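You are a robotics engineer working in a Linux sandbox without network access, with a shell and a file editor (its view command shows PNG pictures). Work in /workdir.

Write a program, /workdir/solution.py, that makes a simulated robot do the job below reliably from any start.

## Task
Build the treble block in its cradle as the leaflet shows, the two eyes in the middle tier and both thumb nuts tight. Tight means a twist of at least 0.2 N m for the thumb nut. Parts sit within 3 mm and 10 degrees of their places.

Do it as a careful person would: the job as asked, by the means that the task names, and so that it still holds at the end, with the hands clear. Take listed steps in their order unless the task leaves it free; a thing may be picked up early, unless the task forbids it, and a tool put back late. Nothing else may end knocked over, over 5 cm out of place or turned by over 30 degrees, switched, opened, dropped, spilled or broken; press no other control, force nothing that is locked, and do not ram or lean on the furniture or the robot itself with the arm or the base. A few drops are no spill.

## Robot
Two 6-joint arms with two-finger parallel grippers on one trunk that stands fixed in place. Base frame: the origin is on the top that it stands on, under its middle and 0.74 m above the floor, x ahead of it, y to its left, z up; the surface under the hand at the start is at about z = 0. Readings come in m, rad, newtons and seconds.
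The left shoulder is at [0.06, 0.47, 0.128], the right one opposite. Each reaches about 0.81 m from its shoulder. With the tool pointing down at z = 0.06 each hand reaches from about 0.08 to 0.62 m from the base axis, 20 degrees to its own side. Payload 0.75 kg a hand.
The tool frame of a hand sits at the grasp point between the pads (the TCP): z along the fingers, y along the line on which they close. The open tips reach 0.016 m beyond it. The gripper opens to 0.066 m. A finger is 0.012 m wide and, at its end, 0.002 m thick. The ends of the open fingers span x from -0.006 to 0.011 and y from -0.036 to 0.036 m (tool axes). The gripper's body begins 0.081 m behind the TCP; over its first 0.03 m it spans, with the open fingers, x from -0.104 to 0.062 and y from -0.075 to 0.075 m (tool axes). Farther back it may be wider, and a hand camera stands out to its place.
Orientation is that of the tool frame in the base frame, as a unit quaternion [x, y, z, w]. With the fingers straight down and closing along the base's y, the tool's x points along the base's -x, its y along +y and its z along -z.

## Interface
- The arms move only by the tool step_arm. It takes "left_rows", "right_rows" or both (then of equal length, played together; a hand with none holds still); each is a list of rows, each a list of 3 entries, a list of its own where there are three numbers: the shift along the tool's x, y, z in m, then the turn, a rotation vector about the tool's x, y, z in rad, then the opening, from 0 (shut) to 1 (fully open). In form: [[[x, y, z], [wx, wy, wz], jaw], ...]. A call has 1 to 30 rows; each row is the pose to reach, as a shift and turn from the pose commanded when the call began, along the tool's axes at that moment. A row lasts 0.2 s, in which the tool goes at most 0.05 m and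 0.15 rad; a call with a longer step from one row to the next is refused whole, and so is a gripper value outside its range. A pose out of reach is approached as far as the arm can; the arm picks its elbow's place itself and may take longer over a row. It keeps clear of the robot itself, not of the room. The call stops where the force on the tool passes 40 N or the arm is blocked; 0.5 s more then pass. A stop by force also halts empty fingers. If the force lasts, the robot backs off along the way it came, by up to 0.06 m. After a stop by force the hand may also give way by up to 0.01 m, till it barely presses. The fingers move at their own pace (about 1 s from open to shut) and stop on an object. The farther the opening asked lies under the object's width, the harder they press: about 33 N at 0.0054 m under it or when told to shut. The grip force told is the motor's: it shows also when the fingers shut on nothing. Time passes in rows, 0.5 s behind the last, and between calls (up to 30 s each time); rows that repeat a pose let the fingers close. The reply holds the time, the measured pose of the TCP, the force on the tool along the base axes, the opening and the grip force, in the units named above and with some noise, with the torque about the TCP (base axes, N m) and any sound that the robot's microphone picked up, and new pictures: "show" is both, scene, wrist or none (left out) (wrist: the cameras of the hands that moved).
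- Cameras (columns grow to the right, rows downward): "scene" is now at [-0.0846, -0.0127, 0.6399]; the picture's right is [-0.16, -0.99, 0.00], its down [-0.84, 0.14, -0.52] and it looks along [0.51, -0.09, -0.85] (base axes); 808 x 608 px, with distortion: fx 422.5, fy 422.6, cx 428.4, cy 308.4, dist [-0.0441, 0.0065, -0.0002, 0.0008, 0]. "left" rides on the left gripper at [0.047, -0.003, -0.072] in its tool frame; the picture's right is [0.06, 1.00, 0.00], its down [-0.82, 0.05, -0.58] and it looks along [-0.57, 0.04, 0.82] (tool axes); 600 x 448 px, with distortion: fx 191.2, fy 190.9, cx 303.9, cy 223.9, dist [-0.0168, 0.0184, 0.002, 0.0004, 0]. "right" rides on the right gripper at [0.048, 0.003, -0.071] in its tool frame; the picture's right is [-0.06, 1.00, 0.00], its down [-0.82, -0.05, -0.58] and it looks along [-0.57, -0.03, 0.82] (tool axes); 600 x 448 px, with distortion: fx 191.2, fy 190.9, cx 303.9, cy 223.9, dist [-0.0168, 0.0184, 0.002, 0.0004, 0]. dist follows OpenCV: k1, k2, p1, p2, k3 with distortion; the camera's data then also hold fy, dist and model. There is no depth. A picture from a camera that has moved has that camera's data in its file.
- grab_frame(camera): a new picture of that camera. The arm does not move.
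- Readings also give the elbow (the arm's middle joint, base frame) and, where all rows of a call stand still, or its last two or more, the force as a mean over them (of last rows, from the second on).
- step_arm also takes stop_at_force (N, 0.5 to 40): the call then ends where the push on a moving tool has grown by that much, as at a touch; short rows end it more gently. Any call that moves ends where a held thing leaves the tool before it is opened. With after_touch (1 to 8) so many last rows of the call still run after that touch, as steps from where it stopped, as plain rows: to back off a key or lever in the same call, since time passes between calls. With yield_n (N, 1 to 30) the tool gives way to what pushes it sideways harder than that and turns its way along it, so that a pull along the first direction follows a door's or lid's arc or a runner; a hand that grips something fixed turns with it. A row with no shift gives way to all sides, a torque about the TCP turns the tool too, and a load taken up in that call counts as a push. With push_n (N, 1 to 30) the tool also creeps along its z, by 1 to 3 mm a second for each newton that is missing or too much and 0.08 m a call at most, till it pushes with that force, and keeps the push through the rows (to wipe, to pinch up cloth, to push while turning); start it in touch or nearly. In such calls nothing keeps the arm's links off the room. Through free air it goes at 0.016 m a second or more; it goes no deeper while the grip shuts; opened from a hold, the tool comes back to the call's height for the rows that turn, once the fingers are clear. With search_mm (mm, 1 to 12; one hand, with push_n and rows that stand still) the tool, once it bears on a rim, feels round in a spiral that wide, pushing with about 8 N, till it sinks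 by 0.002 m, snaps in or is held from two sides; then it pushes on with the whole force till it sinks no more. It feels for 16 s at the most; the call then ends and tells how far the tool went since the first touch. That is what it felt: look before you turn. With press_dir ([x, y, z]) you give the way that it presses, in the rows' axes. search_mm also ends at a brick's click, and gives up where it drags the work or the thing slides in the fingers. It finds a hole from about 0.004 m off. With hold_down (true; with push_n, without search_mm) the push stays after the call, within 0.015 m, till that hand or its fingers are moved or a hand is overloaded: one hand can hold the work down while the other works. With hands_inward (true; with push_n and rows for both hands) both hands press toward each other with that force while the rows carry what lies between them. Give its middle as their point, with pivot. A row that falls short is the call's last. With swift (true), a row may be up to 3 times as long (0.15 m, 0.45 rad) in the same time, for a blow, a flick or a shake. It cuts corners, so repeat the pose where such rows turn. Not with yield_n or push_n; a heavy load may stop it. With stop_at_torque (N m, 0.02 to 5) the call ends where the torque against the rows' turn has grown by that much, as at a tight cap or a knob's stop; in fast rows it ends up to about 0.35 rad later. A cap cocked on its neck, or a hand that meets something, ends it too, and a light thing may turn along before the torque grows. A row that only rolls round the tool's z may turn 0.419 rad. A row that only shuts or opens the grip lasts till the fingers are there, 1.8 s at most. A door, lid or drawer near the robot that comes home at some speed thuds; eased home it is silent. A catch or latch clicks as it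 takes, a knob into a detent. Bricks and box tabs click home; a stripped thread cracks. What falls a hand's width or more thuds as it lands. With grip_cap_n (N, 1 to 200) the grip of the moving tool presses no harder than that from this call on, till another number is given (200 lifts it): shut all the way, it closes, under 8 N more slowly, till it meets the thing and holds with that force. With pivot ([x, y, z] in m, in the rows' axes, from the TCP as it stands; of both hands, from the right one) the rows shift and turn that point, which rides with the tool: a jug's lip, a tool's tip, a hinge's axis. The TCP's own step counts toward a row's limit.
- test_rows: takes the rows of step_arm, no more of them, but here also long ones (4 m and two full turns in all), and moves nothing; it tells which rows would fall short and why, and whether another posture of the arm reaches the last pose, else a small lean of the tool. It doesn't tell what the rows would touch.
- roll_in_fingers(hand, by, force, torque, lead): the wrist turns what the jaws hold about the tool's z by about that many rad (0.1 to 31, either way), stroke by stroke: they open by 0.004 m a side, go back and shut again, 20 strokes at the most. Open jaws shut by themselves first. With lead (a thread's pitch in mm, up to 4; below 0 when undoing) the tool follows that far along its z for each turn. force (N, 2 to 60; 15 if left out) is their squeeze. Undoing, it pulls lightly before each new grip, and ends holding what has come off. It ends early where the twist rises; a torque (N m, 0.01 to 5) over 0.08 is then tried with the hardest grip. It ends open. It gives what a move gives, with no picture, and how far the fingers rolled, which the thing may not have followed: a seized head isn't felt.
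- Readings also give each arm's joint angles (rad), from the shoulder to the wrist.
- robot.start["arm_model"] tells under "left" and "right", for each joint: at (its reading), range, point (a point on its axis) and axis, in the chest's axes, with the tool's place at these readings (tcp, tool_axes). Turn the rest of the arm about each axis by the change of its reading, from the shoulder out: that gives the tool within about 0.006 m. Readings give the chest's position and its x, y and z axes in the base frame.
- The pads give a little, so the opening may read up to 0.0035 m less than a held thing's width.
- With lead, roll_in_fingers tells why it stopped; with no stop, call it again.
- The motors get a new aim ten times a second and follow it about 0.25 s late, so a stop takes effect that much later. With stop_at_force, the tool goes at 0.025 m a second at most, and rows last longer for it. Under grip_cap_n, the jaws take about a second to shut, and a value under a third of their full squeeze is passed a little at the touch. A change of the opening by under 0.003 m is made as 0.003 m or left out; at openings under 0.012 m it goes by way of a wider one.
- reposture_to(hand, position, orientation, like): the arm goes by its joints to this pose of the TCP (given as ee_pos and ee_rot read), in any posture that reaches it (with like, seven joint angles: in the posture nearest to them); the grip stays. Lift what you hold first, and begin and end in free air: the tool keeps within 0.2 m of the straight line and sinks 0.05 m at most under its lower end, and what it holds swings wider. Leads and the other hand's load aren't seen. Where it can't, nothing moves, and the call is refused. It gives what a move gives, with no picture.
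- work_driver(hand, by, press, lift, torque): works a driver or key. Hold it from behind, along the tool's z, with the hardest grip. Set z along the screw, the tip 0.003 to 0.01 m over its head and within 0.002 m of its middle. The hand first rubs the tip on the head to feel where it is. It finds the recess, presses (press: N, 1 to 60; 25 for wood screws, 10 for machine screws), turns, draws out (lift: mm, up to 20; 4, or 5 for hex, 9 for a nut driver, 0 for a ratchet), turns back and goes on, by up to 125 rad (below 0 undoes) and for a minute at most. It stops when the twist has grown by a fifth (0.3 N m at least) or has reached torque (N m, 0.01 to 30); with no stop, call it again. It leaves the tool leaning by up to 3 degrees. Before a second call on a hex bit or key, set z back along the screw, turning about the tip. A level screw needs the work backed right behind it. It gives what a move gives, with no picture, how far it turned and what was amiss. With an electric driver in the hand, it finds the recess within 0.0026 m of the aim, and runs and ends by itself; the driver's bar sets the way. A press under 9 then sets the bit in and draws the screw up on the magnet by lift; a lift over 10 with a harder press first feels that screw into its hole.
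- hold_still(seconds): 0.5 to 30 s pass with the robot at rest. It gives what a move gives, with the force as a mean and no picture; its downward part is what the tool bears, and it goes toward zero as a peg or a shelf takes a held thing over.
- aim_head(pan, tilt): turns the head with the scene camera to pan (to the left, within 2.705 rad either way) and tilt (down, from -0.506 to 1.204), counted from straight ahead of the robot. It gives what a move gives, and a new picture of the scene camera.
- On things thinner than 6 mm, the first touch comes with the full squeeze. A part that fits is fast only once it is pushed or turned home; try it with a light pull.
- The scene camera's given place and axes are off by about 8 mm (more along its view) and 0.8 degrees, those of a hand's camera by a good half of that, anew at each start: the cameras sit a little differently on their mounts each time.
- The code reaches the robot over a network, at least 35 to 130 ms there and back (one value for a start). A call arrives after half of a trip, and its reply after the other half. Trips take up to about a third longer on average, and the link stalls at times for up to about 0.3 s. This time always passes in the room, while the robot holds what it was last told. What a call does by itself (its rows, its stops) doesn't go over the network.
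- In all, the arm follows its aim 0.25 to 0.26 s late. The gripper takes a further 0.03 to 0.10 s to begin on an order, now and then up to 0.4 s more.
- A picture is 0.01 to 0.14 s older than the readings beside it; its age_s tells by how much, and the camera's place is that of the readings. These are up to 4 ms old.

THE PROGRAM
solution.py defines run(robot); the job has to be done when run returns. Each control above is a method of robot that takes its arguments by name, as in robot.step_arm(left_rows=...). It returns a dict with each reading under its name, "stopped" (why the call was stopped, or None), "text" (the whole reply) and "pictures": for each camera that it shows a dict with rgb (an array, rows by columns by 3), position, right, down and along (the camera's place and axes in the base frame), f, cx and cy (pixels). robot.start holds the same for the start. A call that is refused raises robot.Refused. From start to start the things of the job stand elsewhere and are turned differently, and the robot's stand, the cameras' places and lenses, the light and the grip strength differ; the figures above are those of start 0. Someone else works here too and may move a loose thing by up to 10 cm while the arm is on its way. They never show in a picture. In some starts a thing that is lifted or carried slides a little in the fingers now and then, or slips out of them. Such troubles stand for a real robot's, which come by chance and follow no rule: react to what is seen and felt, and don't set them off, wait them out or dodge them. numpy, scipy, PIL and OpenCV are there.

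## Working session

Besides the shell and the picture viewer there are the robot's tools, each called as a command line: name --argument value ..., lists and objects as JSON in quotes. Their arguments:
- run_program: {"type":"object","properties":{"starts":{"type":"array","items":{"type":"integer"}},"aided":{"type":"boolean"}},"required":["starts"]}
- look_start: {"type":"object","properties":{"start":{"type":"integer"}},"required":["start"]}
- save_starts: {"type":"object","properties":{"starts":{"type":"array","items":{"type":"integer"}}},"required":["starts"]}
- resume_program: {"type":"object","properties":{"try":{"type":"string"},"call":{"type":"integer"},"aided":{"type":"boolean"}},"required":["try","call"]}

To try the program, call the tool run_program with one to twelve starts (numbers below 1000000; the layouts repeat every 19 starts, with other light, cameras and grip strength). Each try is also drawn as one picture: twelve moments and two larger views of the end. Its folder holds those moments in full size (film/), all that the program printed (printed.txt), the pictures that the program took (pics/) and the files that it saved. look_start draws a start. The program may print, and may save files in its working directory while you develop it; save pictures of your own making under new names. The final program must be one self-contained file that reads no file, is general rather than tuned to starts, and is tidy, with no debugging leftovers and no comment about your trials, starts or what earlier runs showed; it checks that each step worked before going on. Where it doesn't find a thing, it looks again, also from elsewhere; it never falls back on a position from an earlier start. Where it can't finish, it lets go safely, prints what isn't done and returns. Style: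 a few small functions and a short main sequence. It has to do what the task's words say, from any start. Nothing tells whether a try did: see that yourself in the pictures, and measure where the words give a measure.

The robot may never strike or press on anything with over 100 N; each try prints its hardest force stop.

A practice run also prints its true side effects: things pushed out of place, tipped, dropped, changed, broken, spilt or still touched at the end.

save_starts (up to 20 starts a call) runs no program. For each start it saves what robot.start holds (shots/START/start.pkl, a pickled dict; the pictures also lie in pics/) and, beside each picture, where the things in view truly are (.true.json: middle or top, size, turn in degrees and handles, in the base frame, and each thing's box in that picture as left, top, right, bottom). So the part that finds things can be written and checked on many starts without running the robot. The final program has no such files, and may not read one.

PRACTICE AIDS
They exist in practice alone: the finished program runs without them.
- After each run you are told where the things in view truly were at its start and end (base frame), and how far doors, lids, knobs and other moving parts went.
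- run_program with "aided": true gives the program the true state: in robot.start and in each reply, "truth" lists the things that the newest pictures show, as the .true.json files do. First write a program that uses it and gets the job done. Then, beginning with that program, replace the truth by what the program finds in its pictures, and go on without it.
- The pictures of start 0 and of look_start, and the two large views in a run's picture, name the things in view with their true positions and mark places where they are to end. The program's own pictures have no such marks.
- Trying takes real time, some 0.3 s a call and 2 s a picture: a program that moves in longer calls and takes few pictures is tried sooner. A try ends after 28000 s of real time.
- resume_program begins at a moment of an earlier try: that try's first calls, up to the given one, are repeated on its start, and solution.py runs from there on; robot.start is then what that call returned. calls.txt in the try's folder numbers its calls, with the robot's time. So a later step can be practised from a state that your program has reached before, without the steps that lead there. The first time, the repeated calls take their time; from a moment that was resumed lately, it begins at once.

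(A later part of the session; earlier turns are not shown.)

```bash
cd /workdir && cat s/e_arm.py s/f_plan.py
```

```text
# ---------------------------------------------------------------- the arms

OPENING = 66 * MM
EASE_IN = np.array([1, 0.6, 0.35, 0.2, 0.1, 0.05, 0.02, 0, 0])


class Arm:
    """One arm. q is in the robot's readings; tool poses are true ones, through the calibration."""

    def __init__(self, robot, side):
        self.robot, self.side = robot, side
        self.signs = np.array([-1, 1, 1, -1, 1, -1]) if side == "left" else np.ones(6)
        self.offsets = Error(np.array([25, 25, 25, 45, 45, 45]) * 1e-3)
        self.flex = Error(np.array([0, 1.5, 2, 10, 10, 0]) * 1e-3)
        self.base = Error(spread(2, 3))
        self.local = Error(spread(0.5, 2.5))
        self.camera = Camera(side, self)
        self.errors = [self.offsets, self.flex, self.base, self.local, self.camera.error]
        self.jaw, self.load, self.pictured = OPENING, None, np.eye(4)
        self.way, self.trim, self.push = np.zeros(6), np.zeros((2, 6)), np.zeros(6)
        self.read(robot.start)
        self.take_aim()

    def read(self, reply):
        """The angles read coarsely; the places of the tool and the elbow sharpen them."""
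        q = np.delete(reply[self.side + "_joint angles"], 2) * self.signs
        T, axes, at = chain(q, self.side)
        slope = np.vstack([np.cross(axes, T[:3, 3] - at).T, np.cross(axes, at[2] - at).T * [1, 1, 0, 0, 0, 0]])
        miss = np.r_[reply[self.side + "_ee_pos"] - T[:3, 3], reply[self.side + "_elbow"] - at[2]]
        self.set_joints(q + np.linalg.solve(slope.T @ slope + 0.02 * np.eye(6), slope.T @ miss))
        self.width, self.reply = reply[self.side + "_gripper_width"], reply

    def set_joints(self, q):
        self.q, self.torques = q, weight_torques(q, self.side)

    def take_aim(self):
        """Rows count from the commanded pose, so make that a known one."""
        self.goal = self.q.copy()
        self.command = self.aim_for(self.q, np.zeros(6))
        T = forward(self.command, self.side)
        try:
            self.read(self.robot.reposture_to(hand=self.side, position=T[:3, 3].tolist(),
                                              orientation=Rotation.from_matrix(T[:3, :3]).as_quat().tolist()))
        except self.robot.Refused as why:
            print("refused", why)  #DBG
            self.command = self.q.copy()

    def true_joints(self, q=None):
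        torques = self.torques if q is None else weight_torques(q, self.side)
        return (self.q if q is None else q) + self.offsets.value + self.flex.value * torques

    def tool(self, q=None):
        return twist(self.base.value) @ forward(self.true_joints(q), self.side) @ twist(self.local.value)

    def joints_for(self, T):
        q = inverse(inv(twist(self.base.value)) @ T @ inv(twist(self.local.value)), self.side) - self.offsets.value
        return q - self.flex.value * weight_torques(q, self.side)

    def links(self):
        T, axes, at = chain(self.true_joints(), self.side)
        gear, base = np.vstack([np.cross(at, axes).T, axes.T]), twist(self.base.value)
        return [(self.offsets, base, gear), (self.flex, base, gear * self.torques), (self.base, base, np.eye(6)),
                (self.local, self.tool(), np.eye(6))]

    def aim_for(self, q, way, force=0.0):
        """The command that brings the joints to q against weight and friction, and presses straight down there."""
        torques = weight_torques(q, self.side, force)
        sag = torques * [0, 3.1, 1.8, 17, 7, 0] + [0, 3.7, 0, 0, 1.5, 0]
        friction = np.array([2.7, 9.5 + 1.45 * abs(torques[1]), 8, 2.5, 4, 4])
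        trim = (self.trim[0] * (1 - way) + (self.trim[1] + self.push) * (1 + way)) / 2
        return q + (way * friction - sag) * 1e-3 + trim

    def play(self, commands, show=False):
        """Sends joint commands as rows."""
        steps = [self.command]
        for q in commands:
            move = untwist(inv(forward(steps[-1], self.side)) @ forward(q, self.side))
            n = int(max(np.linalg.norm(move[:3]) / 0.046, np.linalg.norm(move[3:]) / 0.14)) + 1
            steps += list(np.linspace(steps[-1], q, n + 1)[1:])
        for first in range(1, len(steps), 30):
            back, part = inv(forward(self.command, self.side)), steps[first:first + 30]
            self.send([untwist(back @ forward(q, self.side)) for q in part], part[-1], show and first + 30 >= len(steps))

    def send(self, moves, command, show, **options):
        """One call of the robot. Raises Stopped if the arm is stopped or falls short."""
        options[self.side + "_rows"] = [[m[:3].tolist(), m[3:].tolist(), self.jaw / OPENING] for m in moves]
        self.read(self.robot.step_arm(**options, show="wrist" if show else "none"))
        self.command = command
        if self.reply["stopped"] or "short by" in self.reply["text"]:
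            why = self.reply["stopped"] or "out of reach"
            print("  STOP", why, [l for l in self.reply["text"].split("\n") if "short by" in l], self.reply[self.side + "_wrist_torque"], self.width)  #DBG
            self.take_aim()
            raise Stopped(f"the {self.side} arm was held up: {why}")

    def follow(self, path, show=False, learn=0.0, force=0.0):
        """Goes through these joint angles, a row to each."""
        commands, turning_point = [], self.goal.copy()
        for q in map(self.clear_of_base, path):
            moving = abs(q - turning_point) > 1e-3
            way = np.where(moving, np.sign(q - turning_point), self.way)
            if way[1] != self.way[1]:
                self.push = np.zeros(6)
                commands.append(self.aim_for(self.goal, way))
            turning_point = np.where(moving | (way * (q - turning_point) > 0), q, turning_point)
            self.way, self.goal = way, q
            commands.append(self.aim_for(q, way, force * min(1, (len(commands) + 1) / 4)))
        self.play(commands, show)
        self.trim[(self.way > 0).astype(int), range(6)] += learn * np.clip(self.goal - self.q, -0.01, 0.01)

    def clear_of_base(self, q):
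        """The robot keeps the fingers farther from the arm's base a little above the table than on it."""
        T = forward(q, self.side)
        out = (T[:3, 3] - shoulder(self.side)) * [1, 1, 0]
        short = np.interp(T[2, 3], [0.016, 0.032, 0.095, 0.125], [0.118, 0.138, 0.138, 0.11]) / np.linalg.norm(out) - 1
        return inverse(shifted(T, out * short), self.side) if short > 0 else q

    def line(self, T, show=False, step=8 * MM):
        """Goes straight to T, slowing down at the end."""
        start = self.tool(self.goal)
        move = untwist(inv(start) @ T)
        n = int(np.linalg.norm(move[:3]) / step) + 2
        shares = np.r_[np.arange(1, n) / n, 1 - 0.4 / n, 1, 1]
        self.follow([self.joints_for(start @ twist(move * share)) for share in shares], show)

    def come_down(self, T, height, show=False, learn=0.5):
        """Comes down on T from above and a little aside, which leaves every joint's friction on a known side."""
        aside = np.cross(UP, T[:3, 3] - shoulder(self.side)) * 0.2 * height
        above = np.array([self.joints_for(shifted(T, UP * height * share + aside * share ** 2)) for share in EASE_IN])
        above[:, 1] = np.minimum(above[:, 1], above[-1, 1] - height * EASE_IN)
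        self.follow([*np.linspace(self.goal, above[0], 4)[1:], *above], show, learn)

    def wiggle(self, radius, show=False):
        """Circles round the goal with the waist and the wrist alone, which leaves the push as it is."""
        angle = np.linspace(0, 6 * np.pi, 25)
        swing = np.zeros((len(angle), 6))
        swing[:, [0, 4, 5]] = np.c_[np.cos(angle) / 0.45, np.sin(angle) / HAND, np.sin(1.5 * angle) / 0.08]
        self.follow([*(self.goal + swing * radius * np.sin(angle / 6)[:, None]), self.goal, self.goal], show)

    def roll(self, angle, step, show=False, **options):
        """Waits for the fingers, then turns the last joint alone to this angle, by rows of one step."""
        by = angle - self.command[5]
        turns = [*np.linspace(0, by, int(abs(by) / step) + 2), by]
        self.way[5], self.goal = np.sign(by), np.r_[self.goal[:5], angle]
        self.send(np.outer(turns, np.eye(6)[5]), np.r_[self.command[:5], angle], show, **options)

    def by_shoulder(self, depth):
        return np.eye(6)[1] * depth / gap(self.tool(), pose(p=shoulder(self.side)))

    def sink(self, depth):
        """Waits for the fingers, then goes down by the shoulder alone."""
        self.way[1] = 1
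        self.follow(np.linspace(self.goal, self.goal + self.by_shoulder(depth), int(depth / (2 * MM)) + 2))

    def nod_up(self, height):
        self.follow(np.linspace(self.goal, self.goal - self.by_shoulder(height), 3)[1:])

    def bear_down(self, depth):
        """Makes up for the shoulder's friction, which has left the hand this much too high."""
        self.push += self.by_shoulder(depth) * (self.way[1] > 0)
        self.sink(0)

    def is_borne(self):
        """Whether something pushes the tool up by more than the joints' friction does."""
        return self.reply[self.side + "_contact_force"][2] > 11

    def set_jaw(self, width, show=False):
        self.jaw = float(np.clip(width, 0, OPENING))
        self.play([self.command] * 3, show)

    def cloud(self):
        """Points on the hand and on what it holds, in the tool's frame."""
        points = HAND_POINTS + HAND_SPREAD * max(self.width, self.jaw)
        if self.load is None:
            return points
        return np.vstack([points] + [apply(self.load.T, prism.rims[:, :3]) for prism in SHAPES[self.load.kind]])

    def travel(self, q, relief, show=False):
        """Goes to the joint angles q on an arch that clears the relief."""
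        n = int(max(abs(q - self.goal) @ [0.6, 0.6, 0.4, 0.2, 0.2, 0] / 0.03, abs(q - self.goal).max() / 0.1)) + 2
        path, cloud = np.linspace(self.goal, q, n + 1), self.cloud()[::3]
        lift = np.zeros(n + 1)
        for k in range(n + 1):
            while lift[k] < 0.3 and not relief.passes(apply(self.tool(self.raised(path[k], lift[k])), cloud)):
                lift[k] += 0.008
        lift = np.minimum(np.maximum.accumulate(lift), np.maximum.accumulate(lift[::-1])[::-1])
        lift = np.max([lift, np.r_[lift[1:], 0], np.r_[0, lift[:-1]]], 0)
        lift = np.max([height - 0.02 * abs(np.arange(n + 1) - k) for k, height in enumerate(lift)], 0)
        rise = [self.raised(self.goal, h) for h in np.arange(0.02, lift[0], 0.02)]
        sink = [self.raised(q, h) for h in np.arange(0.02, lift[-1], 0.02)[::-1]]
        self.follow([*rise, *map(self.raised, path, lift), *sink, q, q, q], show)

    def rise(self, height, show=False):
        self.follow([self.raised(self.goal, h) for h in [*np.arange(0.012, height, 0.012), height, height]], show)

    def raised(self, q, lift):
        """The joint angles for the same pose higher up, drawn in where that is out of reach."""
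        T = shifted(forward(q, self.side), UP * lift)
        wrist = T[:3, 3] - T[:3, 2] * HAND - shoulder(self.side)
        reach = max(0.598, np.linalg.norm(wrist - UP * lift))
        inward = min(0, np.sqrt(max(reach ** 2 - wrist[2] ** 2, 0.01)) / np.hypot(*wrist[:2]) - 1)
        higher = inverse(shifted(T, wrist * [inward, inward, 0]), self.side)
        higher[5] += np.round((q[5] - higher[5]) / (2 * np.pi)) * 2 * np.pi
        return np.clip(higher, np.minimum(LOWEST, q), np.maximum(HIGHEST, q))


# ---------------------------------------------------------------- room to move

SNUG, EASY, WIDE = 3, 9, 41  # by how many mm things are widened in the relief
CORNER = np.array([-0.25, -0.95])


class Relief:
    """How high everything stands, on a grid of 1 mm."""

    def __init__(self, things, table, leaflet, floor=0.0):
        self.floor, height = floor, np.zeros((1900, 1250), np.uint8)
        x, y = (CORNER[k] + np.arange(n) * MM for k, n in enumerate(height.shape[::-1]))
        height[(y < table[0, 1] - 0.06) | (y > table[1, 1] + 0.06)] = 100
        height[:, x > table[1, 0] + 0.01] = 255
        if leaflet is not None:
            rows = (y > leaflet[0, 1] - 0.004) & (y < leaflet[1, 1] + 0.004)
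            height[rows] = np.maximum(height[rows], np.clip((x - leaflet[0, 0] + 0.008) * 1700, 0, 255))
        blocks = [(circle(0.06), 0.255)] + [(circle(0.109, *shoulder(side)[:2]), 0.17) for side in SIDES]
        for thing in things:
            for points in (apply(thing.T, prism.outline()) for prism in SHAPES[thing.kind]):
                hull = cv2.convexHull(points[:, :2].astype(np.float32))[:, 0]
                blocks.append((hull if tilt_of(thing.T) > 0.1 else points[:len(points) // 2, :2], points[:, 2].max()))
        for outline, top in sorted(blocks, key=lambda block: block[1]):
            cells = np.round((outline - CORNER) / MM).astype(np.int32)
            cv2.fillPoly(height, [cells], min(255, int(top / MM + 0.7)))
        height = np.maximum(height, np.uint8(floor / MM))
        self.maps = {n: cv2.dilate(height, cv2.getStructuringElement(cv2.MORPH_ELLIPSE if n < 20 else 0, (n, n)))
                     for n in (SNUG, EASY, WIDE)}

    def heights(self, points, width):
        cells = np.clip(((points[:, :2] - CORNER) / MM + 0.5).astype(int), 0, (1249, 1899))
        return self.maps[width][cells[:, 1], cells[:, 0]] * MM

    def clearance(self, points, width):
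        return (points[:, 2] - self.heights(points, width)).min()

    def meets(self, eye, spot):
        """Where the line of sight to a spot on the table comes close over the relief."""
        ray = np.linspace(eye, spot, 200)
        return ray[np.argmax(ray[:, 2] <= self.heights(ray, SNUG) + SIGHT_LEVEL + 1e-6)]

    def rests(self, points):
        """By how much these points would rise to lie on the table, on what is under most of them, or on all."""
        heights = self.heights(points, SNUG)
        rises = np.array([0, np.median(heights), (heights - points[:, 2]).max() + points[:, 2].min()])
        return rises[np.unique(np.round(rises / 0.008), return_index=True)[1]] - points[:, 2].min()

    def passes(self, points):
        """Whether the points are well clear, also of a low part that has been moved unseen."""
        return self.clearance(points, WIDE) > 0.012 and points[:, 2].min() > 0.024


# ---------------------------------------------------------------- choosing grips

PLAY, SHORT_OF_FLOOR, FARTHEST_DROP, HOVER = 4 * MM, 1.5 * MM, 15 * MM, 40 * MM
FALLEN, STOPOVER = 0.8, 2.0  # the tilt from which a part counts as fallen over; the cost of laying one down
TIPS = np.array([[-3.5, 0, 16], [8.5, 0, 16]]) * MM


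class Grip:
    """A way to hold a part: the tool's pose in the part's frame, and the width between the pads."""

    def __init__(self, width, lean, x=0, yaw=0, z=0, cost=0.0, pinch=(2.5, 0, 10)):
        R = turn(2, yaw) @ turn(1, -np.radians(lean)) @ DOWN
        at = (np.array([x, 0, 0]) - R @ pinch) * MM
        self.tool = pose(R, (at[0], at[1], z * MM + SHORT_OF_FLOOR - (TIPS @ R[2]).min()))
        self.width, self.cost = width * MM, cost + ((lean + 5) / 22) ** 2
        self.opening, self.is_straight = min(OPENING, self.width + 2 * PLAY), lean == 0
        self.cloud = HAND_POINTS + HAND_SPREAD * self.opening


def make_grips():
    leans, ends, sides = range(-35, 26, 10), (0, np.pi), (np.pi / 2, -np.pi / 2)
    plate = [Grip(58 - (x / 19) ** 2, lean, x, cost=abs(x) / 10 + (x / 20) ** 4)
             for lean in (*leans, 35) for x in (0, 12, -12, 24, -24)]
    corners = [Grip(53.6, lean, -9, yaw, cost=3.5) for lean in leans for yaw in ends]  # tips easily in the fingers
    return {
        "bolted cheek": [Grip(12, lean, 0, yaw, 70) for lean in leans for yaw in np.radians(range(-90, 90, 30))],
        "partition": plate, "strapped cheek": plate, "large eye": corners,
        "wooden spacer": corners + [Grip(28, lean, 3, yaw) for lean in leans for yaw in sides],
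        "small eye": corners + [Grip(53.4, lean, 15.7, yaw) for lean in leans for yaw in sides],
        "bush": [Grip(19.4, lean) for lean in leans], "sheave": [Grip(51.7, lean) for lean in leans],
        "nut": [Grip(25.2, lean, z=3.5, pinch=(0, 0, 10)) for lean in (-35, -25, -15, 0, 15, 25)],
    }


GRIPS = make_grips()
PEEKS = [Grip(58, lean, 10, z=50) for lean in (-45, -25, -5, 15)]


class Seat:
    """Where a part is to go, counted from the thing that takes it, and the heights at which it has to thread on."""

    def __init__(self, T, base=None, rims=(0.0,)):
        self.T, self.base, self.rims = T, base, rims

    def place(self, height=0.0):
        return (self.base.T if self.base else np.eye(4)) @ shifted(self.T, UP * height)

    def turned(self, yaw):
        return Seat(self.T @ flat(yaw=yaw), self.base, self.rims)


class Way:
    """The easiest way for an arm to come down on a part at T with a grip, of the turns that look alike."""

    def __init__(self, arm, grip, alike, T, relief, rise, may_drop=0.0):
        self.arm, self.grip, self.cost = arm, grip, np.inf
        if gap(T, pose(p=shoulder(arm.side))) > 0.74:
            return
        for yaw in np.arange(alike) * 2 * np.pi / alike:
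            tool = T @ flat(yaw=yaw) @ grip.tool
            low, high = (inverse(shifted(tool, UP * h), arm.side) - arm.offsets.value for h in (0, rise))
            room = min(room_to_limits(low), room_to_limits(high))
            if room < 0.02 or abs(high - low).max() > 1:
                continue
            stretch = max(0, 1 - high[2]) / 0.12  # near full stretch the shoulder's friction spoils a descent
            cost = 0.15 / (room + 0.03) + stretch ** 2 + 0.5 * low[3] ** 2 + 0.05 * low[5] ** 2
            if cost < self.cost:
                hand = apply(tool, grip.cloud)
                drop, brush = (max(0, -relief.clearance(hand, width)) for width in (SNUG, EASY))
                cost += drop / 0.004 + min(brush / 0.006, 3)
                if drop <= may_drop and cost < self.cost:
                    self.cost, self.yaw, self.drop, self.tool, self.q = cost, yaw, drop, shifted(tool, UP * drop), low


def effort(take, put):
    """The cost of a move. The bolted cheek swings in the fingers if it is made to lean on the way."""
    cost = take.cost + take.grip.cost + put.cost
    if take.thing.kind == "bolted cheek" and cost < np.inf:
        cost += 20 * tilt_of(forward((take.q + put.q) / 2, take.arm.side) @ inv(take.grip.tool)) ** 2
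    return cost


def cheapest(ways, count):
    return sorted((way for way in ways if way.cost < np.inf), key=lambda way: way.cost + way.grip.cost)[:count]


def free_spots(relief, kind, givers, takers):
    """Bare places on the table, those that suit both arms first."""
    radius = max(np.linalg.norm(prism.loops[0], axis=1).max() for prism in SHAPES[kind])
    spots = np.mgrid[0.13:0.56:0.015, -0.42:0.43:0.015].reshape(2, -1).T
    spots = np.array([s for s in spots if not relief.heights(s + circle(min(radius, 0.03) - 0.005), WIDE).any()])
    strain = sum((np.hypot(*(spots - shoulder(ways[0].arm.side)[:2]).T) - 0.38) ** 4 for ways in (givers, takers))
    chosen = []
    for spot in spots[np.argsort(strain)]:
        if all(np.hypot(*(spot - other)) > 0.025 for other in chosen):
            chosen.append(spot)
    return chosen[:16]


def plan_stopover(relief, kind, givers, takers):
    """Where one hand can lay a part down so that it can be taken anew: cost, way to take, way to put, seat."""
    best, alike = (np.inf,), LOOKS_ALIKE[kind]
    outline = np.vstack([prism.rims[::4, :3] for prism in SHAPES[kind]])
    for spot in free_spots(relief, kind, givers, takers):
        for yaw in np.arange(0, 2 * np.pi / alike, np.pi / 6):
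            T = flat(*spot, yaw)
            if not relief.heights(apply(T, outline), EASY).any():
                onward = min(Way(w.arm, w.grip, alike, T, relief, HOVER).cost + w.cost + w.grip.cost for w in takers)
                for take in givers if onward < best[0] else ():
                    put = Way(take.arm, take.grip, alike, T, relief, HOVER)
                    best = min(best, (effort(take, put) + onward, take, put, Seat(T)), key=lambda plan: plan[0])
    return best


def plan_righting(world, thing):
    """How to take a part that has fallen over, and where the tool lets it go, rolled back so far that it drops upright."""
    kind, relief, best = thing.kind, world.relief(without=thing), (np.inf,)
    body, yaw = apply(thing.T, BODIES[kind]), np.arctan2(*thing.T[1::-1, 2])
    across = body @ turn(2, yaw)[:, 1]
    middle = sum(body[abs(across - end) < 0.3 * MM].mean(0) for end in (across.min(), across.max())) / 2
    bed = flat(*middle[:2], yaw, max(body[:, 2].min(), middle[2] - 0.01))
    for arm, lean, about, roll in itertools.product(world.arms, (-35, -5, 40), (0, np.pi), np.radians((-75, 0, 75))):
        grip = Grip(np.ptp(across) / MM, lean, yaw=about)
        grip.tool = inv(thing.T) @ bed @ grip.tool
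        take, rolled = Way(arm, grip, 1, thing.T, relief, HOVER, 3 * MM), pose(turn(1, roll)) @ inv(bed) @ thing.T
        take.thing, tilt = thing, tilt_of(rolled)
        lowest = apply(rolled, BODIES[kind])[:, 2].min(), apply(rolled @ grip.tool, grip.cloud)[:, 2].min() - MM
        if take.cost < np.inf and grip.width < OPENING - PLAY and lowest[0] - lowest[1] < 5 * MM:
            cost = take.cost + 8 * (tilt if kind in ONE_WAY_UP else min(tilt, np.pi - tilt))
            for spot, heading in itertools.product(free_spots(relief, kind, [take], [take]), np.arange(8) * np.pi / 4):
                T = flat(*spot, heading, -min(lowest)) @ rolled
                put = Way(arm, grip, 1, T, relief, HOVER)
                best = min(best, (cost + put.cost, take, T @ grip.tool), key=lambda plan: plan[0])
    if best[0] == np.inf:
        raise Failure(f"no way was found to set the {kind} upright")
    print("plan righting", kind, "%.1f" % best[0], best[1].arm.side, "w %.0f tilt %.0f -> %.0f" % (best[1].grip.width / MM, np.degrees(tilt_of(thing.T)), np.degrees(tilt_of(best[2] @ inv(best[1].grip.tool)))), "take %.1f" % best[1].cost)  #DBG
    return best[1:]


def plan_move(world, things, seat, failed):
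    """The next move that brings one of these like things nearer the seat: way to take, way to put, seat."""
    kind, relief, takes, puts = things[0].kind, world.relief(), [], {}
    rise = seat.rims[0] + 0.016
    for arm in world.arms:
        for grip in GRIPS[kind]:
            if kind != "nut" or grip.is_straight:
                puts[arm, grip] = Way(arm, grip, LOOKS_ALIKE[kind], seat.place(), relief, rise, FARTHEST_DROP)
    for thing in things:
        around = world.relief(without=thing)
        for arm in world.arms:
            for grip in GRIPS[kind]:
                spare = SHAPES[kind][0].z1 - apply(grip.tool, TIPS)[:, 2].min() - 4 * MM
                takes.append(Way(arm, grip, LOOKS_ALIKE[kind], thing.T, around, HOVER, max(0, spare)))
                takes[-1].thing = thing
                takes[-1].cost += 1.5 * sum(way.arm is arm and way.grip is grip for way in failed if way)
    direct = [(effort(take, put), take, put, seat) for take in takes if (put := puts.get((take.arm, take.grip)))]
    best = min(direct, key=lambda plan: plan[0], default=(np.inf,))
    givers, takers = cheapest(takes, 5), cheapest(puts.values(), 3)
    if givers and takers and best[0] > STOPOVER + 1 + sum(w.cost + w.grip.cost for w in (givers[0], takers[0])):
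        cost, *stopover = plan_stopover(relief, kind, givers, takers)
        best = min(best, (cost + STOPOVER, *stopover), key=lambda plan: plan[0])
    if best[0] == np.inf:
        raise Failure(f"no way was found to bring a {kind} to its place")
    print("plan", kind, "%.1f" % best[0], best[1].arm.side, "direct" if best[3] is seat else "stopover", "w %.0f lean %.0f drop %.0f" % (best[1].grip.width / MM, np.degrees(np.arcsin(-best[1].grip.tool[2, 0])), best[2].drop / MM), "take %.1f put %.1f" % (best[1].cost, best[2].cost), best[1].thing.T[:2, 3].round(2))  #DBG
    return best[1:]
```

```bash
cd /workdir && cat s/h_work.py s/z_main.py; cat w/log2.py; cat w/dev.py
```

```text
# ---------------------------------------------------------------- the leaflet's steps

LEFT, MIDDLE, RIGHT = 1, 0, -1
TIER, PARTITION, SHEAVE, THREAD_START = 17 * MM, 10 * MM, 16 * MM, 102 * MM
PAST_RIM = 6.5 * MM  # a part that is caught on a rim does not seem to sink as far as this


def steps():
    """Kind, place along the block and height over the bolted cheek's underside, in the leaflet's order."""
    found, z = [("bolted cheek", MIDDLE, 0)], CHEEK_TOP
    for left, right, lid in (("wooden spacer", "wooden spacer", "partition"), ("small eye", "large eye", "partition"),
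                             ("wooden spacer", "wooden spacer", "strapped cheek")):
        found += [(left, LEFT, z), (right, RIGHT, z), ("bush", MIDDLE, z), ("sheave", MIDDLE, z), (lid, MIDDLE, z + TIER)]
        z += TIER + PARTITION
    return found + [("nut", LEFT, THREAD_START), ("nut", RIGHT, THREAD_START)]


def seat_for(world, kind, side, z):
    if kind == "bolted cheek":
        return Seat(flat(z=BOARD), world.one("cradle"), (6 * MM,))
    cheek = world.one("bolted cheek")
    T = flat(yaw=np.pi * (side * cheek.T[1, 0] < 0)) @ flat(abs(side) * BOLT * MM, z=z)
    if kind == "nut":  # at the end of its reach the hand has to lean a little
        away = min((((cheek.T @ T)[:3, 3] - shoulder(s)) * [1, 1, 0] for s in SIDES), key=np.linalg.norm)
        lean = np.cross(away, UP) * max(0, 1 - 0.552 / np.linalg.norm(away)) / HAND
        T = T @ twist(np.r_[0, 0, 0, lean @ (cheek.T @ T)[:3, :3]])
    rims = {"nut": (STUD_TOP - z,), "bush": (POST_TOP - z,), "sheave": (POST_TOP - z, SHEAVE)}
    return Seat(T, cheek, rims.get(kind, (STUD_TOP - z, POST_TOP - z)))


# ---------------------------------------------------------------- taking and putting

def offset(thing, T):
    """How far the thing is from T: sideways at the worse of its ends, upward, and by its tilt."""
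    reach = 0.046 if LOOKS_ALIKE[thing.kind] == 2 else 0.007 * (LOOKS_ALIKE[thing.kind] == 1)
    seen = inv(T) @ thing.place()
    ends = apply(seen, np.array([[reach, 0, 0], [-reach, 0, 0]]))
    return np.hypot(ends[:, 0] - [reach, -reach], ends[:, 1]).max(), seen[2, 3], np.arccos(min(1, seen[2, 2]))


def like_turned(seat, thing):
    """Of the turns of the seat that look alike, the one nearest to the part's."""
    step = 2 * np.pi / LOOKS_ALIKE[thing.kind]
    return seat.turned(step * round(yaw_of(inv(seat.place()) @ thing.place()) / step))


def is_threaded(thing, seat):
    """Whether the part is on the posts or in the cradle, so that it cannot be carried off."""
    near = seat.base is not None and gap(thing.place(), seat.place()) < 8 * MM
    return near and offset(thing, seat.place())[1] < seat.rims[0] - 3 * MM


def is_nearly_home(thing, seat):
    """Whether the part is better let go than held on to. A sheave may sit tight from the top of its bush on."""
    top = seat.rims[-1] + 2 * MM if thing.kind == "sheave" else min(FARTHEST_DROP, seat.rims[-1] - PAST_RIM)
    return offset(thing, seat.place())[1] < top


def is_seated(thing, T):
    aside, high, tilt = offset(thing, T)
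    return aside < 3 * MM and high < 2.5 * MM and tilt < 0.06


def grasp(world, way):
    """Comes down on the part, checking that it is still there, and shuts the fingers on it."""
    arm, thing = way.arm, way.thing
    hold, arm.jaw = inv(thing.T) @ way.tool, way.grip.opening
    world.make_room(arm)
    arm.travel(arm.joints_for(shifted(way.tool, UP * (HOVER + 0.015))), world.relief())
    for height in (HOVER, 0, 0, 0, 0):
        arm.come_down(shifted(thing.T @ hold, UP * height), 0.015 if height else 0.03, show=True)
        shares = world.look(arm)
        if shares.get(thing, 0) < (0.35 if height else 0.3):
            world.forget(thing)
            raise Trouble(f"the {thing.kind} is not where it was")
        if height and world.forget_moved(arm.view, arm.camera, shares):
            raise Trouble("things have been moved")
        miss = arm.tool()[:3, 3] - (thing.T @ hold)[:3, 3]
        print("  pick", (miss / MM - UP * height / MM).round(1), "share %.2f" % shares[thing])  #DBG
        if np.hypot(*miss[:2]) < 2 * MM and miss[2] < 1.5 * MM:
            break
    else:
        raise Trouble(f"the fingers do not get round the {thing.kind}")
    way.haven, thing.share = arm.tool(), shares[thing]
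    arm.set_jaw(0)
    print("  width %.1f of %.1f" % (arm.width / MM, way.grip.width / MM), arm.reply[arm.side + "_grasp_force"])  #DBG
    if not -5 * MM < arm.width - way.grip.width < 2 * MM:
        world.forget(thing)
        raise Trouble(f"the {thing.kind} is not between the fingers")
    world.belief.attach(thing, arm)
    world.belief.doubt(thing, spread((1.5, 1.5, 0.2), (8, 8, 50)), keep=1)


def carry(world, arm, seat):
    """Lifts the part, and brings it close to the place over its seat."""
    arm.line(shifted(arm.tool(arm.goal), UP * 0.03), show=True)
    watch_load(world, arm, reach=7)
    above = seat.place(seat.rims[0] + 0.02) @ inv(arm.load.T)
    aside = (shoulder(arm.side) * [1, 0.3, 0] - above[:3, 3]) * [1, 1, 0]
    near = shifted(above, (0.06 if seat.base else 0) * aside / np.linalg.norm(aside) + UP * 0.012)
    arm.travel(arm.joints_for(near), world.relief(), show=True)
    watch_load(world, arm)


def watch_load(world, arm, reach=4):
    """Takes in a picture of what the hand holds, which may have slid since the last one."""
    thing = arm.load
    world.belief.doubt(thing, adjoint(inv(thing.T)) * spread(0.1, (2, 5, 2)), keep=1)
    share = world.look(arm, reach=reach).get(thing, 0)
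    if share < 0.8 * thing.share:
        world.belief.doubt(thing, adjoint(inv(thing.T)) * spread((4, 0.5, 4), (15, 120, 30)), keep=1)
        before = share, thing.T
        for wide in (20, 6):
            world.track(arm.view, arm.camera, [thing], wide)
        print("slid?", thing.kind, "%.2f %.2f" % (thing.share, share), (untwist(thing.T @ inv(before[1])) * 1e3).round(1))  #DBG
        share, thing.T = max(before, (world.look(arm).get(thing, 0), thing.T), key=lambda fit: fit[0])
    if share < 0.45:
        raise Trouble(f"the {thing.kind} has slipped")
    thing.share = share


def line_up(world, arm, seat, height, tolerance):
    """Comes down to this height over the seat, again and again, till the part is right above it."""
    for attempt in range(10):
        arm.come_down(seat.place(height) @ inv(arm.load.T), 0.01, show=True)
        watch_load(world, arm)
        print("  line %.0f" % (height / MM), (untwist(inv(seat.place(height)) @ arm.load.place()) * 1e3).round(1), "%.2f" % arm.load.share)  #DBG
        aside, _, tilt = offset(arm.load, seat.place(height))
        if aside < tolerance * (1 + attempt / 6) and tilt < 0.03:
            return
    raise Trouble(f"the {arm.load.kind} cannot be lined up")


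def lower(world, arm, seat, height):
    """Lowers the part to this height over its seat, by steps short enough to press but lightly if it catches."""
    thing, start = arm.load, offset(arm.load, seat.place())[1]
    for step in np.linspace(start, height, int(abs(start - height) / 0.02) + 2)[1:]:
        T, radii = seat.place(step), [2.5 * MM, 4.5 * MM]
        if thing.kind == "nut":
            arm.sink(max(0, offset(thing, T)[1]))
        else:
            arm.line(T @ inv(thing.T), step=4 * MM)
        print("  lower %.0f" % (step / MM), (untwist(inv(T) @ thing.place()) * 1e3).round(1), np.round(arm.reply[arm.side + "_contact_force"], 1))  #DBG
        for attempt in range(4):
            high = offset(thing, T)[1]
            if high > 2.5 * MM and not arm.is_borne():
                arm.bear_down(min(high, 4 * MM))
                print("  bear", (untwist(inv(T) @ thing.place()) * 1e3).round(1), np.round(arm.reply[arm.side + "_contact_force"], 1))  #DBG
            elif high > 3.5 * MM and radii and not is_nearly_home(thing, seat):
                arm.wiggle(radii.pop(0), show=True)
                watch_load(world, arm)
                print("wiggle", thing.kind, "%.0f %.1f" % (step / MM, high / MM), (untwist(inv(T) @ thing.place()) * 1e3).round(1), np.round(arm.reply[arm.side + "_contact_force"], 1))  #DBG
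        _, high, tilt = offset(thing, T)
        if high > 3.5 * MM or tilt > 0.05:
            return False
    return True


def thread_on(world, arm, seat, drop):
    """Brings the held part down past each rim. Once past the last one, it is not lifted again."""
    for attempt in range(8):
        height = offset(arm.load, seat.place())[1]
        ahead = [rim for rim in seat.rims if rim - PAST_RIM < height]
        if ahead:
            if ahead[0] < seat.rims[0] and height > ahead[0] + 0.02:
                lower(world, arm, seat, ahead[0] + 0.014)
            line_up(world, arm, seat, ahead[0] + 4 * MM, 2 * MM if seat.base is None else MM if ahead[1:] else 0.6 * MM)
        height = max(drop, ahead[0] - 10 * MM) if ahead else drop
        went_down = lower(world, arm, seat, height)
        if not ahead or (height == drop if went_down else is_nearly_home(arm.load, seat)):
            return
    raise Trouble(f"the {arm.load.kind} catches on its way down")


def work_home(world, arm, seat):
    """Presses a sheave that sits tight on its bush down while turning it, always the same way round."""
    sheave, centre, relief = arm.load, seat.place(), world.relief()
    hand = HAND_POINTS + HAND_SPREAD * arm.width
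    tools = [centre @ flat(yaw=yaw) @ inv(sheave.T) for yaw in np.linspace(-0.3, 0.3, 13)]
    room = [min(relief.clearance(apply(T, hand), SNUG), room_to_limits(arm.joints_for(T)) / 50, 0) for T in tools]
    tools = [T for T, left in zip(tools, room) if left > room[6] - MM]
    for force in (18, 24, 24, 28):
        high = offset(sheave, centre)[1]
        if high < 1.5 * MM:
            return
        arm.line(shifted(tools[0], UP * high))
        path = [shifted(T, UP * high / 2) for T in [tools[0]] * 3 + tools + [tools[-1]] * 2]
        arm.follow([arm.joints_for(T) for T in path], force=force)
        print("pressed", force, len(tools), "%.1f" % (high / MM), (untwist(inv(centre) @ sheave.place()) * 1e3).round(1), np.round(arm.reply[arm.side + "_contact_force"], 1))  #DBG
        arm.follow([arm.joints_for(shifted(tools[-1], UP * offset(sheave, centre)[1]))] * 3, show=True)
        watch_load(world, arm)
        print("after", (untwist(inv(centre) @ sheave.place()) * 1e3).round(1), "%.2f" % sheave.share)  #DBG


def let_go(world, arm, opening, seat):
    """Opens the hand on a part, and sees that it lies in its place. The pin may hide a bush that is far down it."""
    thing, T = arm.load, seat.place()
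    felt_home = thing.kind == "bush" and is_threaded(thing, seat) and is_nearly_home(thing, seat)
    arm.set_jaw(opening)
    thing.T, thing.holder, arm.load = T, None, None
    world.belief.doubt(thing, spread((1, 1, 2), (20, 20, 40)))
    arm.line(shifted(arm.tool(arm.goal), UP * 0.014), show=True)
    share = world.look(arm).get(thing, 0)
    print("  put", (untwist(inv(T) @ thing.T) * 1e3).round(1), "share %.2f" % share)  #DBG
    if felt_home:
        thing.T = T
    elif share < 0.5 or not is_seated(thing, T):
        raise Trouble(f"the {thing.kind} does not lie in its place")


def move(world, take, give, seat):
    """Takes a part and puts it on its seat, which may be a place on the table."""
    arm, thing = take.arm, take.thing
    grasp(world, take)
    if is_threaded(thing, seat):
        seat = like_turned(seat, thing)
    else:
        seat = seat.turned(give.yaw - take.yaw)
        carry(world, arm, seat)
    thread_on(world, arm, seat, give.drop)
    if seat.base and thing.kind == "sheave":
        work_home(world, arm, seat)
    if seat.base and thing.kind != "bolted cheek":
        world.belief.doubt(seat.base, spread((0.5, 0.5, 0), (0.5, 0.5, 8)), keep=1)
    if seat.base and thing.kind == "nut":
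        screw_on(world, arm, thing, seat)
    else:
        let_go(world, arm, take.grip.opening, seat)
    thing.built = seat.base is not None
    if not thing.built:
        thing.T = upright(thing.T)
        world.belief.doubt(thing, LYING)
    arm.line(shifted(arm.tool(arm.goal), UP * (seat.rims[0] + 0.012)), step=0.015)


# ---------------------------------------------------------------- the thumb nuts

STROKE, TIGHT, WRIST_FRICTION, OVER_NUT = 2.7, 0.2, 0.055, 13 * MM
ON_NUT = next(grip for grip in GRIPS["nut"] if grip.is_straight)


def grip_anew(world, arm, nut, seat, angle):
    """Turns the wrist back above the nut, and comes down round it again. Tells if the nut is in sight."""
    arm.set_jaw(ON_NUT.opening)
    arm.nod_up(OVER_NUT)
    arm.roll(angle, 0.41, show=True)
    world.belief.doubt(nut, spread((0.6, 0.6, 1), (5, 5, 0)), keep=1)
    share = world.look(arm, reach=6).get(nut, 0)
    print("  above", ((arm.tool()[:3, 3] - nut.T[:3, 3] - UP * ON_NUT.tool[2, 3]) / MM).round(1), "share %.2f" % share, "z %.1f" % (nut.T[2, 3] / MM))  #DBG
    q = arm.joints_for(pose(seat.place()[:3, :3], nut.T[:3, 3]) @ ON_NUT.tool)
    T = arm.tool(np.r_[q[:5], angle])
    for height in (OVER_NUT, 6 * MM, 6 * MM):
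        arm.come_down(T, height)
        miss = arm.tool()[:3, 3] - T[:3, 3]
        print("  regrip", (miss / MM).round(1))  #DBG
        if np.hypot(*miss[:2]) < 1.5 * MM and abs(miss[2]) < 2.5 * MM:
            break
    return share > 0.35


def run_down(arm, run):
    """One stroke of the wrist, slower near the end of the thread. Tells if a twist has ended it."""
    arm.jaw = 0
    arm.sink(0.7 * MM if run > 0.5 * MM else 2 * MM)
    try:
        arm.roll(STROKE, 0.41 if run < 2.8 * MM else 0.21, stop_at_torque=0.75 * TIGHT)
    except Stopped:
        return True
    return False


def tighten(arm):
    """Turns on slowly till the fingers slip. Returns the twist that they have put on the nut."""
    arm.jaw, twists = 0, []
    for _ in range(7):
        arm.roll(arm.command[5] + 0.04, 0.05)
        twists.append(-forward(arm.q, arm.side)[:3, 2] @ arm.reply[arm.side + "_wrist_torque"] - WRIST_FRICTION)
        print("  twist %.2f lag %.0f w %.1f" % (twists[-1], (arm.command[5] - arm.q[5]) * 1e3, arm.width / MM), (arm.tool()[:3, 3] / MM).round(1), arm.reply[arm.side + "_grasp_force"])  #DBG
    return np.convolve(twists, np.ones(3) / 3, "valid").max()


def screw_on(world, arm, nut, seat):
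    """Runs a nut that sits on its stud down the thread, stroke by stroke, and tightens it."""
    resists, twists = False, [0]
    nut.T = upright(nut.place(), nut.place()[2, 3])
    nut.holder = arm.load = None
    world.belief.doubt(nut, spread(1, (10, 10, 0)))
    for stroke in range(20):
        if arm.jaw > 0 or stroke:
            felt = abs(arm.width - ON_NUT.width) < 4 * MM
            if not grip_anew(world, arm, nut, seat, 0.17 * len(twists) - 0.17 - STROKE) and not felt:
                raise Trouble("the nut is not on its stud")
        run = seat.place()[2, 3] - nut.T[2, 3]
        if resists and run > 2.5 * MM:
            twists.append(tighten(arm))
            resists = twists[-1] > TIGHT / 2
        else:
            resists = run_down(arm, run)
        print("  stroke", stroke, resists, "q %.2f lag %.0f w %.1f" % (arm.q[5], (arm.command[5] - arm.q[5]) * 1e3, arm.width / MM), arm.reply[arm.side + "_contact_force"], arm.reply[arm.side + "_wrist_torque"])  #DBG
        if max(twists) > TIGHT * (1.4 if len(twists) < 5 else 1.1):
            print("tight after", stroke, "%.1f" % (run / MM), np.round(twists[1:], 2), arm.reply[arm.side + "_grasp_force"])  #DBG
            arm.set_jaw(ON_NUT.opening)
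            return
    raise Failure("the nut does not get tight")


# ---------------------------------------------------------------- after a mishap

def free_hand(world, way, seat):
    """Lets go of what the hand holds, on the posts if it is there and else on the table, and raises the hand."""
    arm, thing = way.arm, way.arm.load
    if thing:
        arm.set_jaw(0)
        if arm.width > 5 * MM and not is_threaded(thing, seat):
            arm.travel(arm.joints_for(shifted(way.haven, UP * HOVER)), world.relief())
            arm.come_down(shifted(way.haven, UP * 2 * MM), 0.02)
        thing.T = thing.place()
        thing.holder = arm.load = None
        world.forget(thing)
    arm.set_jaw(max(way.grip.opening, arm.width + PLAY))
    arm.rise(0.03, show=True)


def come_onto(world, arm, nut):
    """Brings the open hand straight down round a nut that sits on its stud."""
    relief = world.relief(without=nut)
    ways = cheapest([Way(arm, ON_NUT, LOOKS_ALIKE["nut"], nut.T, relief, 0.02, 4 * MM)], 1)
    if not ways:
        raise Trouble("the nut is out of reach")
    arm.jaw = ON_NUT.opening
    world.make_room(arm)
    arm.travel(arm.joints_for(shifted(ways[0].tool, UP * 0.02)), relief)
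    arm.come_down(ways[0].tool, 0.015)


def find_on_posts(world, way, seat):
    """Looks for a part that has left the hand over its seat. A nut that sits on its stud is screwed on from there."""
    kind, tilts = way.thing.kind, 0.2 * np.array([[0, 0], [1, 0], [-1, 0], [0, 1], [0, -1]])
    starts = [seat.place(height) @ twist(np.r_[0, 0, 0, tilt, 0])
              for height in np.arange(-4 * MM, seat.rims[0] + 4 * MM, 4 * MM) for tilt in tilts]
    world.forget(way.thing)
    thing = world.adopt(kind, *world.examine(kind, seat.place(SIGHT_LEVEL)[:3, 3], starts), FAIR_FIT)
    way.thing = thing or way.thing
    if thing and is_threaded(thing, seat):
        print("on posts", kind, (untwist(inv(seat.place()) @ thing.T) * 1e3).round(1))  #DBG
        if kind == "nut":
            thing.T = seat.place(offset(thing, seat.place())[1])
            come_onto(world, way.arm, thing)
            screw_on(world, way.arm, thing, seat)
            way.arm.rise(0.03)
        thing.built = kind == "nut" or is_seated(thing, like_turned(seat, thing).place())


def recover(world, way, seat):
    """Frees the hand and finds out where things are now."""
    free_hand(world, way, seat)
    first = way.arm
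    if gap(way.thing.T, seat.place()) < 0.025 and not way.thing.built:
        find_on_posts(world, way, seat)
        first = None
    if first or world.missing():
        world.recount(first)


# ---------------------------------------------------------------- one step of the leaflet

def candidates(world, kind, last):
    """The parts to choose from: first any that does not lie flat on the table, then the one moved last."""
    if not world.loose(kind):
        world.recount()
    things = world.loose(kind)
    if not things:
        raise Failure(f"no {kind} was found")
    astray = [thing for thing in things if tilt_of(thing.T) > 0.1 or thing.T[2, 3] > 4 * MM]
    return astray[:1] or [thing for thing in things if last and thing is last.thing] or things


def fit_part(world, kind, side, z):
    """Brings a part of this kind to its seat, by way of the table where one grip will not do."""
    built, take, upset, failed = sum(thing.built for thing in world.things), None, False, []
    for attempt in range(20):
        seat = seat_for(world, kind, side, z)
        try:
            if upset:
                recover(world, take, seat)
                upset = False
            elif tilt_of((things := candidates(world, kind, take))[0].T) > FALLEN:
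                take, haven = plan_righting(world, things[0])
                grasp(world, take)
                take.haven, upset = haven, True
            else:
                take, give, to = plan_move(world, things, seat, failed)
                move(world, take, give, to)
        except Trouble as trouble:
            print("Trying again, as", trouble)
            failed.append(take)
            upset = take is not None
        if sum(thing.built for thing in world.things) > built and not upset:
            return
    raise Failure(f"the {kind} cannot be got into its place")


def leave(world):
    """Opens the hands and takes them clear."""
    for arm in world.arms:
        try:
            arm.load = None
            arm.set_jaw(arm.width + 2 * PLAY)
            world.park(arm)
        except Stopped as trouble:
            print(trouble)


def run(robot):
    world, to_do = World(robot), steps()
    try:
        world.survey()
        while to_do:
            fit_part(world, *to_do[0])
            to_do.pop(0)
        print("The block is built and both nuts are tight.")
    except (Failure, robot.Refused) as trouble:
        print(f"Stopped, as {trouble}. Not fitted:", ", ".join(step[0] for step in to_do))
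    leave(world)

# ---- dev wrapper
import pickle as _pk, io as _io, time as _tm
np.set_printoptions(precision=3, suppress=True, linewidth=170)
class Logged:
    def __init__(s, robot):
        s._r=robot; s.start=robot.start; s.Refused=robot.Refused; s.log=[('start',{},s._strip(robot.start),None)]; s.base=0; s.t0=_tm.time()
    def _strip(s,r):
        r=dict(r)
        r['pictures']={c:{k:(cv2.imencode('.png',v,[cv2.IMWRITE_PNG_COMPRESSION,1])[1] if k=='rgb' else v) for k,v in p.items()} for c,p in r.get('pictures',{}).items()}
        return r
    def __getattr__(s,name):
        f=getattr(s._r,name)
        def call(**kw):
            if _tm.time()-s.t0>LIMIT: raise KeyError('dev time limit')
            r=f(**kw); s.log.append((name,kw,s._strip(r),None)); return r
        return call
CLASSES={k:v for k,v in globals().items() if isinstance(v,type)}
LOOKS=[]; STATES={}; DETAIL=[]
def _debug(w,arm,shares):
    cam=arm.camera.place()
    LOOKS.append((len(w.robot.log)-1 if hasattr(w.robot,'log') else 0,arm.side,cam,[(t.kind,t.place(),shares.get(t),bool(t.holder),t.built) for t in w.things],cv2.imencode('.png',arm.view.free)[1],arm.tool()))
World.debug=_debug
class _P(_pk.Pickler):
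    def persistent_id(s,o):
        if isinstance(o,Logged): return 'robot'
        if isinstance(o,View): return 'none'
        if isinstance(o,dict) and 'pictures' in o: return 'reply'
        if isinstance(o,type) and CLASSES.get(o.__name__) is o: return o.__name__
class _U(_pk.Unpickler):
    def persistent_load(s,n): return {'robot':ROBOT,'none':None,'reply':ROBOT.start}[n] if n in('robot','none','reply') else CLASSES[n]
_fit=fit_part; _steps=steps; _print=print
def print(*a):
    line=' '.join(map(str,a)); DETAIL.append(f'[{ROBOT.base+len(ROBOT.log)-1} L{len(LOOKS)-1}] {line}')
    if not line.startswith(('  ','plan','left [','right [','table','poor')): _print(DETAIL[-1])
def fit_part(world,*step):
    f=_io.BytesIO(); _P(f).dump(world); k=_steps().index(step); STATES[k]=(ROBOT.base+len(ROBOT.log)-1,f.getvalue()); print('  STEP',k,step[0])
    CUR[0]=k
    return _fit(world,*step)
LIMIT=5400; CUR=[0]; FAULTS={}; FAULT_X=.36; _carry=carry
def carry(world,arm,seat):
    f=FAULTS.pop(CUR[0],None) if world.one('cradle').T[0,3]<FAULT_X else None
    if not f: return _carry(world,arm,seat)
    arm.line(shifted(arm.tool(arm.goal),UP*.03)); rel=world.relief()
    above=seat.place(seat.rims[0]+.02)@inv(arm.load.T); T=arm.tool(arm.goal+f[0]*(arm.joints_for(above)-arm.goal)); T[2,3]=max(T[2,3],f[2])
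    c=[T@pose(turn(ax,s*np.radians(f[1]))) for ax in(1,0) for s in(1,-1)]; T=max(c,key=lambda T:min(room_to_limits(arm.joints_for(T)),.3))
    while not rel.passes(apply(T,arm.cloud())): T=shifted(T,UP*.005)
    arm.travel(arm.joints_for(T),rel); print('PRACTICE DROP',arm.load.kind,arm.load.place()[:3,3].round(3)); arm.set_jaw(OPENING); arm.set_jaw(0)
    raise Stopped('practice drop')
_run=run
def run(robot):
    global ROBOT,World,steps
    ROBOT=Logged(robot); t=_tm.time()
    if robot.start['t']>0:
        ROBOT.base,blob=RESUME; w=_U(_io.BytesIO(blob)).load(); w.survey=lambda:None; World=lambda r:w; steps=lambda:_steps()[RESUME_STEP:]
        for a in w.arms: a.read(robot.start); a.push=np.zeros(6)
        type(w).survey=lambda s:None; del w.survey
    try: _run(ROBOT)
    except (Trouble,KeyError) as e: print('TROUBLE',repr(e))
    finally:
        _pk.dump(ROBOT.log,open('log.pkl','wb')); _pk.dump(LOOKS,open('looks.pkl','wb')); _pk.dump(STATES,open('states.pkl','wb'))
        open('detail.txt','w').write('\n'.join(DETAIL)+'\n'); _print('real %.0f cpu %.0f'%(_tm.time()-t,_tm.process_time()))
import sys,glob,pickle,json,time; sys.path.insert(0,'/workdir/w')
from plot import *
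def _src(upto='z'): return ''.join(open(f).read() for f in sorted(glob.glob('/workdir/s/[a-z]_*.py')) if f.split('/')[-1][0]<=upto)
exec(compile(_src(),'src','exec')); open('/workdir/w/src','w').write(_src())
np.set_printoptions(precision=3, suppress=True, linewidth=170)
NAME={'block partition':'partition','block sheave':'sheave','sheave bush':'bush','large eye spacer':'large eye','small eye spacer':'small eye','thumb nut':'nut'}
OFF={'wooden spacer':3,'large eye':22.7,'small eye':15.7}
def truth(tr): return [(NAME.get(t['name'],t['name']),flat(*t['centre'][:2],np.radians(t['yaw']),t['foot_top_z'][0])@flat(-OFF.get(NAME.get(t['name'],t['name']),0)*MM)) for t in tr]
def draw(v,bodies,scale=2,box=None,col=(255,0,255),gamma=1):
    x0,y0,x1,y1=box or (0,0,v.rgb.shape[1],v.rgb.shape[0])
    im=v.rgb[y0:y1,x0:x1,::-1].copy(); im[v.free[y0:y1,x0:x1]==0,0]+=25
    im=cv2.resize((np.clip(im/255,0,1)**gamma*255).astype(np.uint8),None,fx=scale,fy=scale,interpolation=cv2.INTER_CUBIC)
    for i,(k,T) in enumerate(bodies):
        e=visible_edges(v,k,T,bodies[:i]+bodies[i+1:])
        for u in (v.pixels(apply(T,e[:,:3]))-[x0,y0]+.5)*scale-.5: cv2.circle(im,tuple(np.round(u*8).astype(int)),5,col,-1,cv2.LINE_AA,3)
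    return im
def loadlog(run): return pickle.load(open(glob.glob(f'/workdir/runs/{run}*/log.pkl')[0],'rb'))
def unpack(r):
    r=dict(r); r['pictures']={c:{**p,'rgb':cv2.imdecode(p['rgb'],1)} for c,p in r.get('pictures',{}).items()}; return r
class Replay:
    class Refused(Exception): pass
    def __init__(s,run): s.log=loadlog(run); s.start=unpack(s.log[0][2]); s.i=0
    def __getattr__(s,name):
        def call(**kw):
            want=kw.get('show','none')!='none'
            s.i+=1
            if s.i>=len(s.log): raise StopIteration
            while name=='step_arm' and want and not s.log[s.i][2]['pictures'] and len(s.log[s.i][1].get('left_rows',s.log[s.i][1].get('right_rows',[])))==30: s.i+=1
            assert s.log[s.i][0]==name,(s.i,name,s.log[s.i][0])
            return unpack(s.log[s.i][2])
        return call
```

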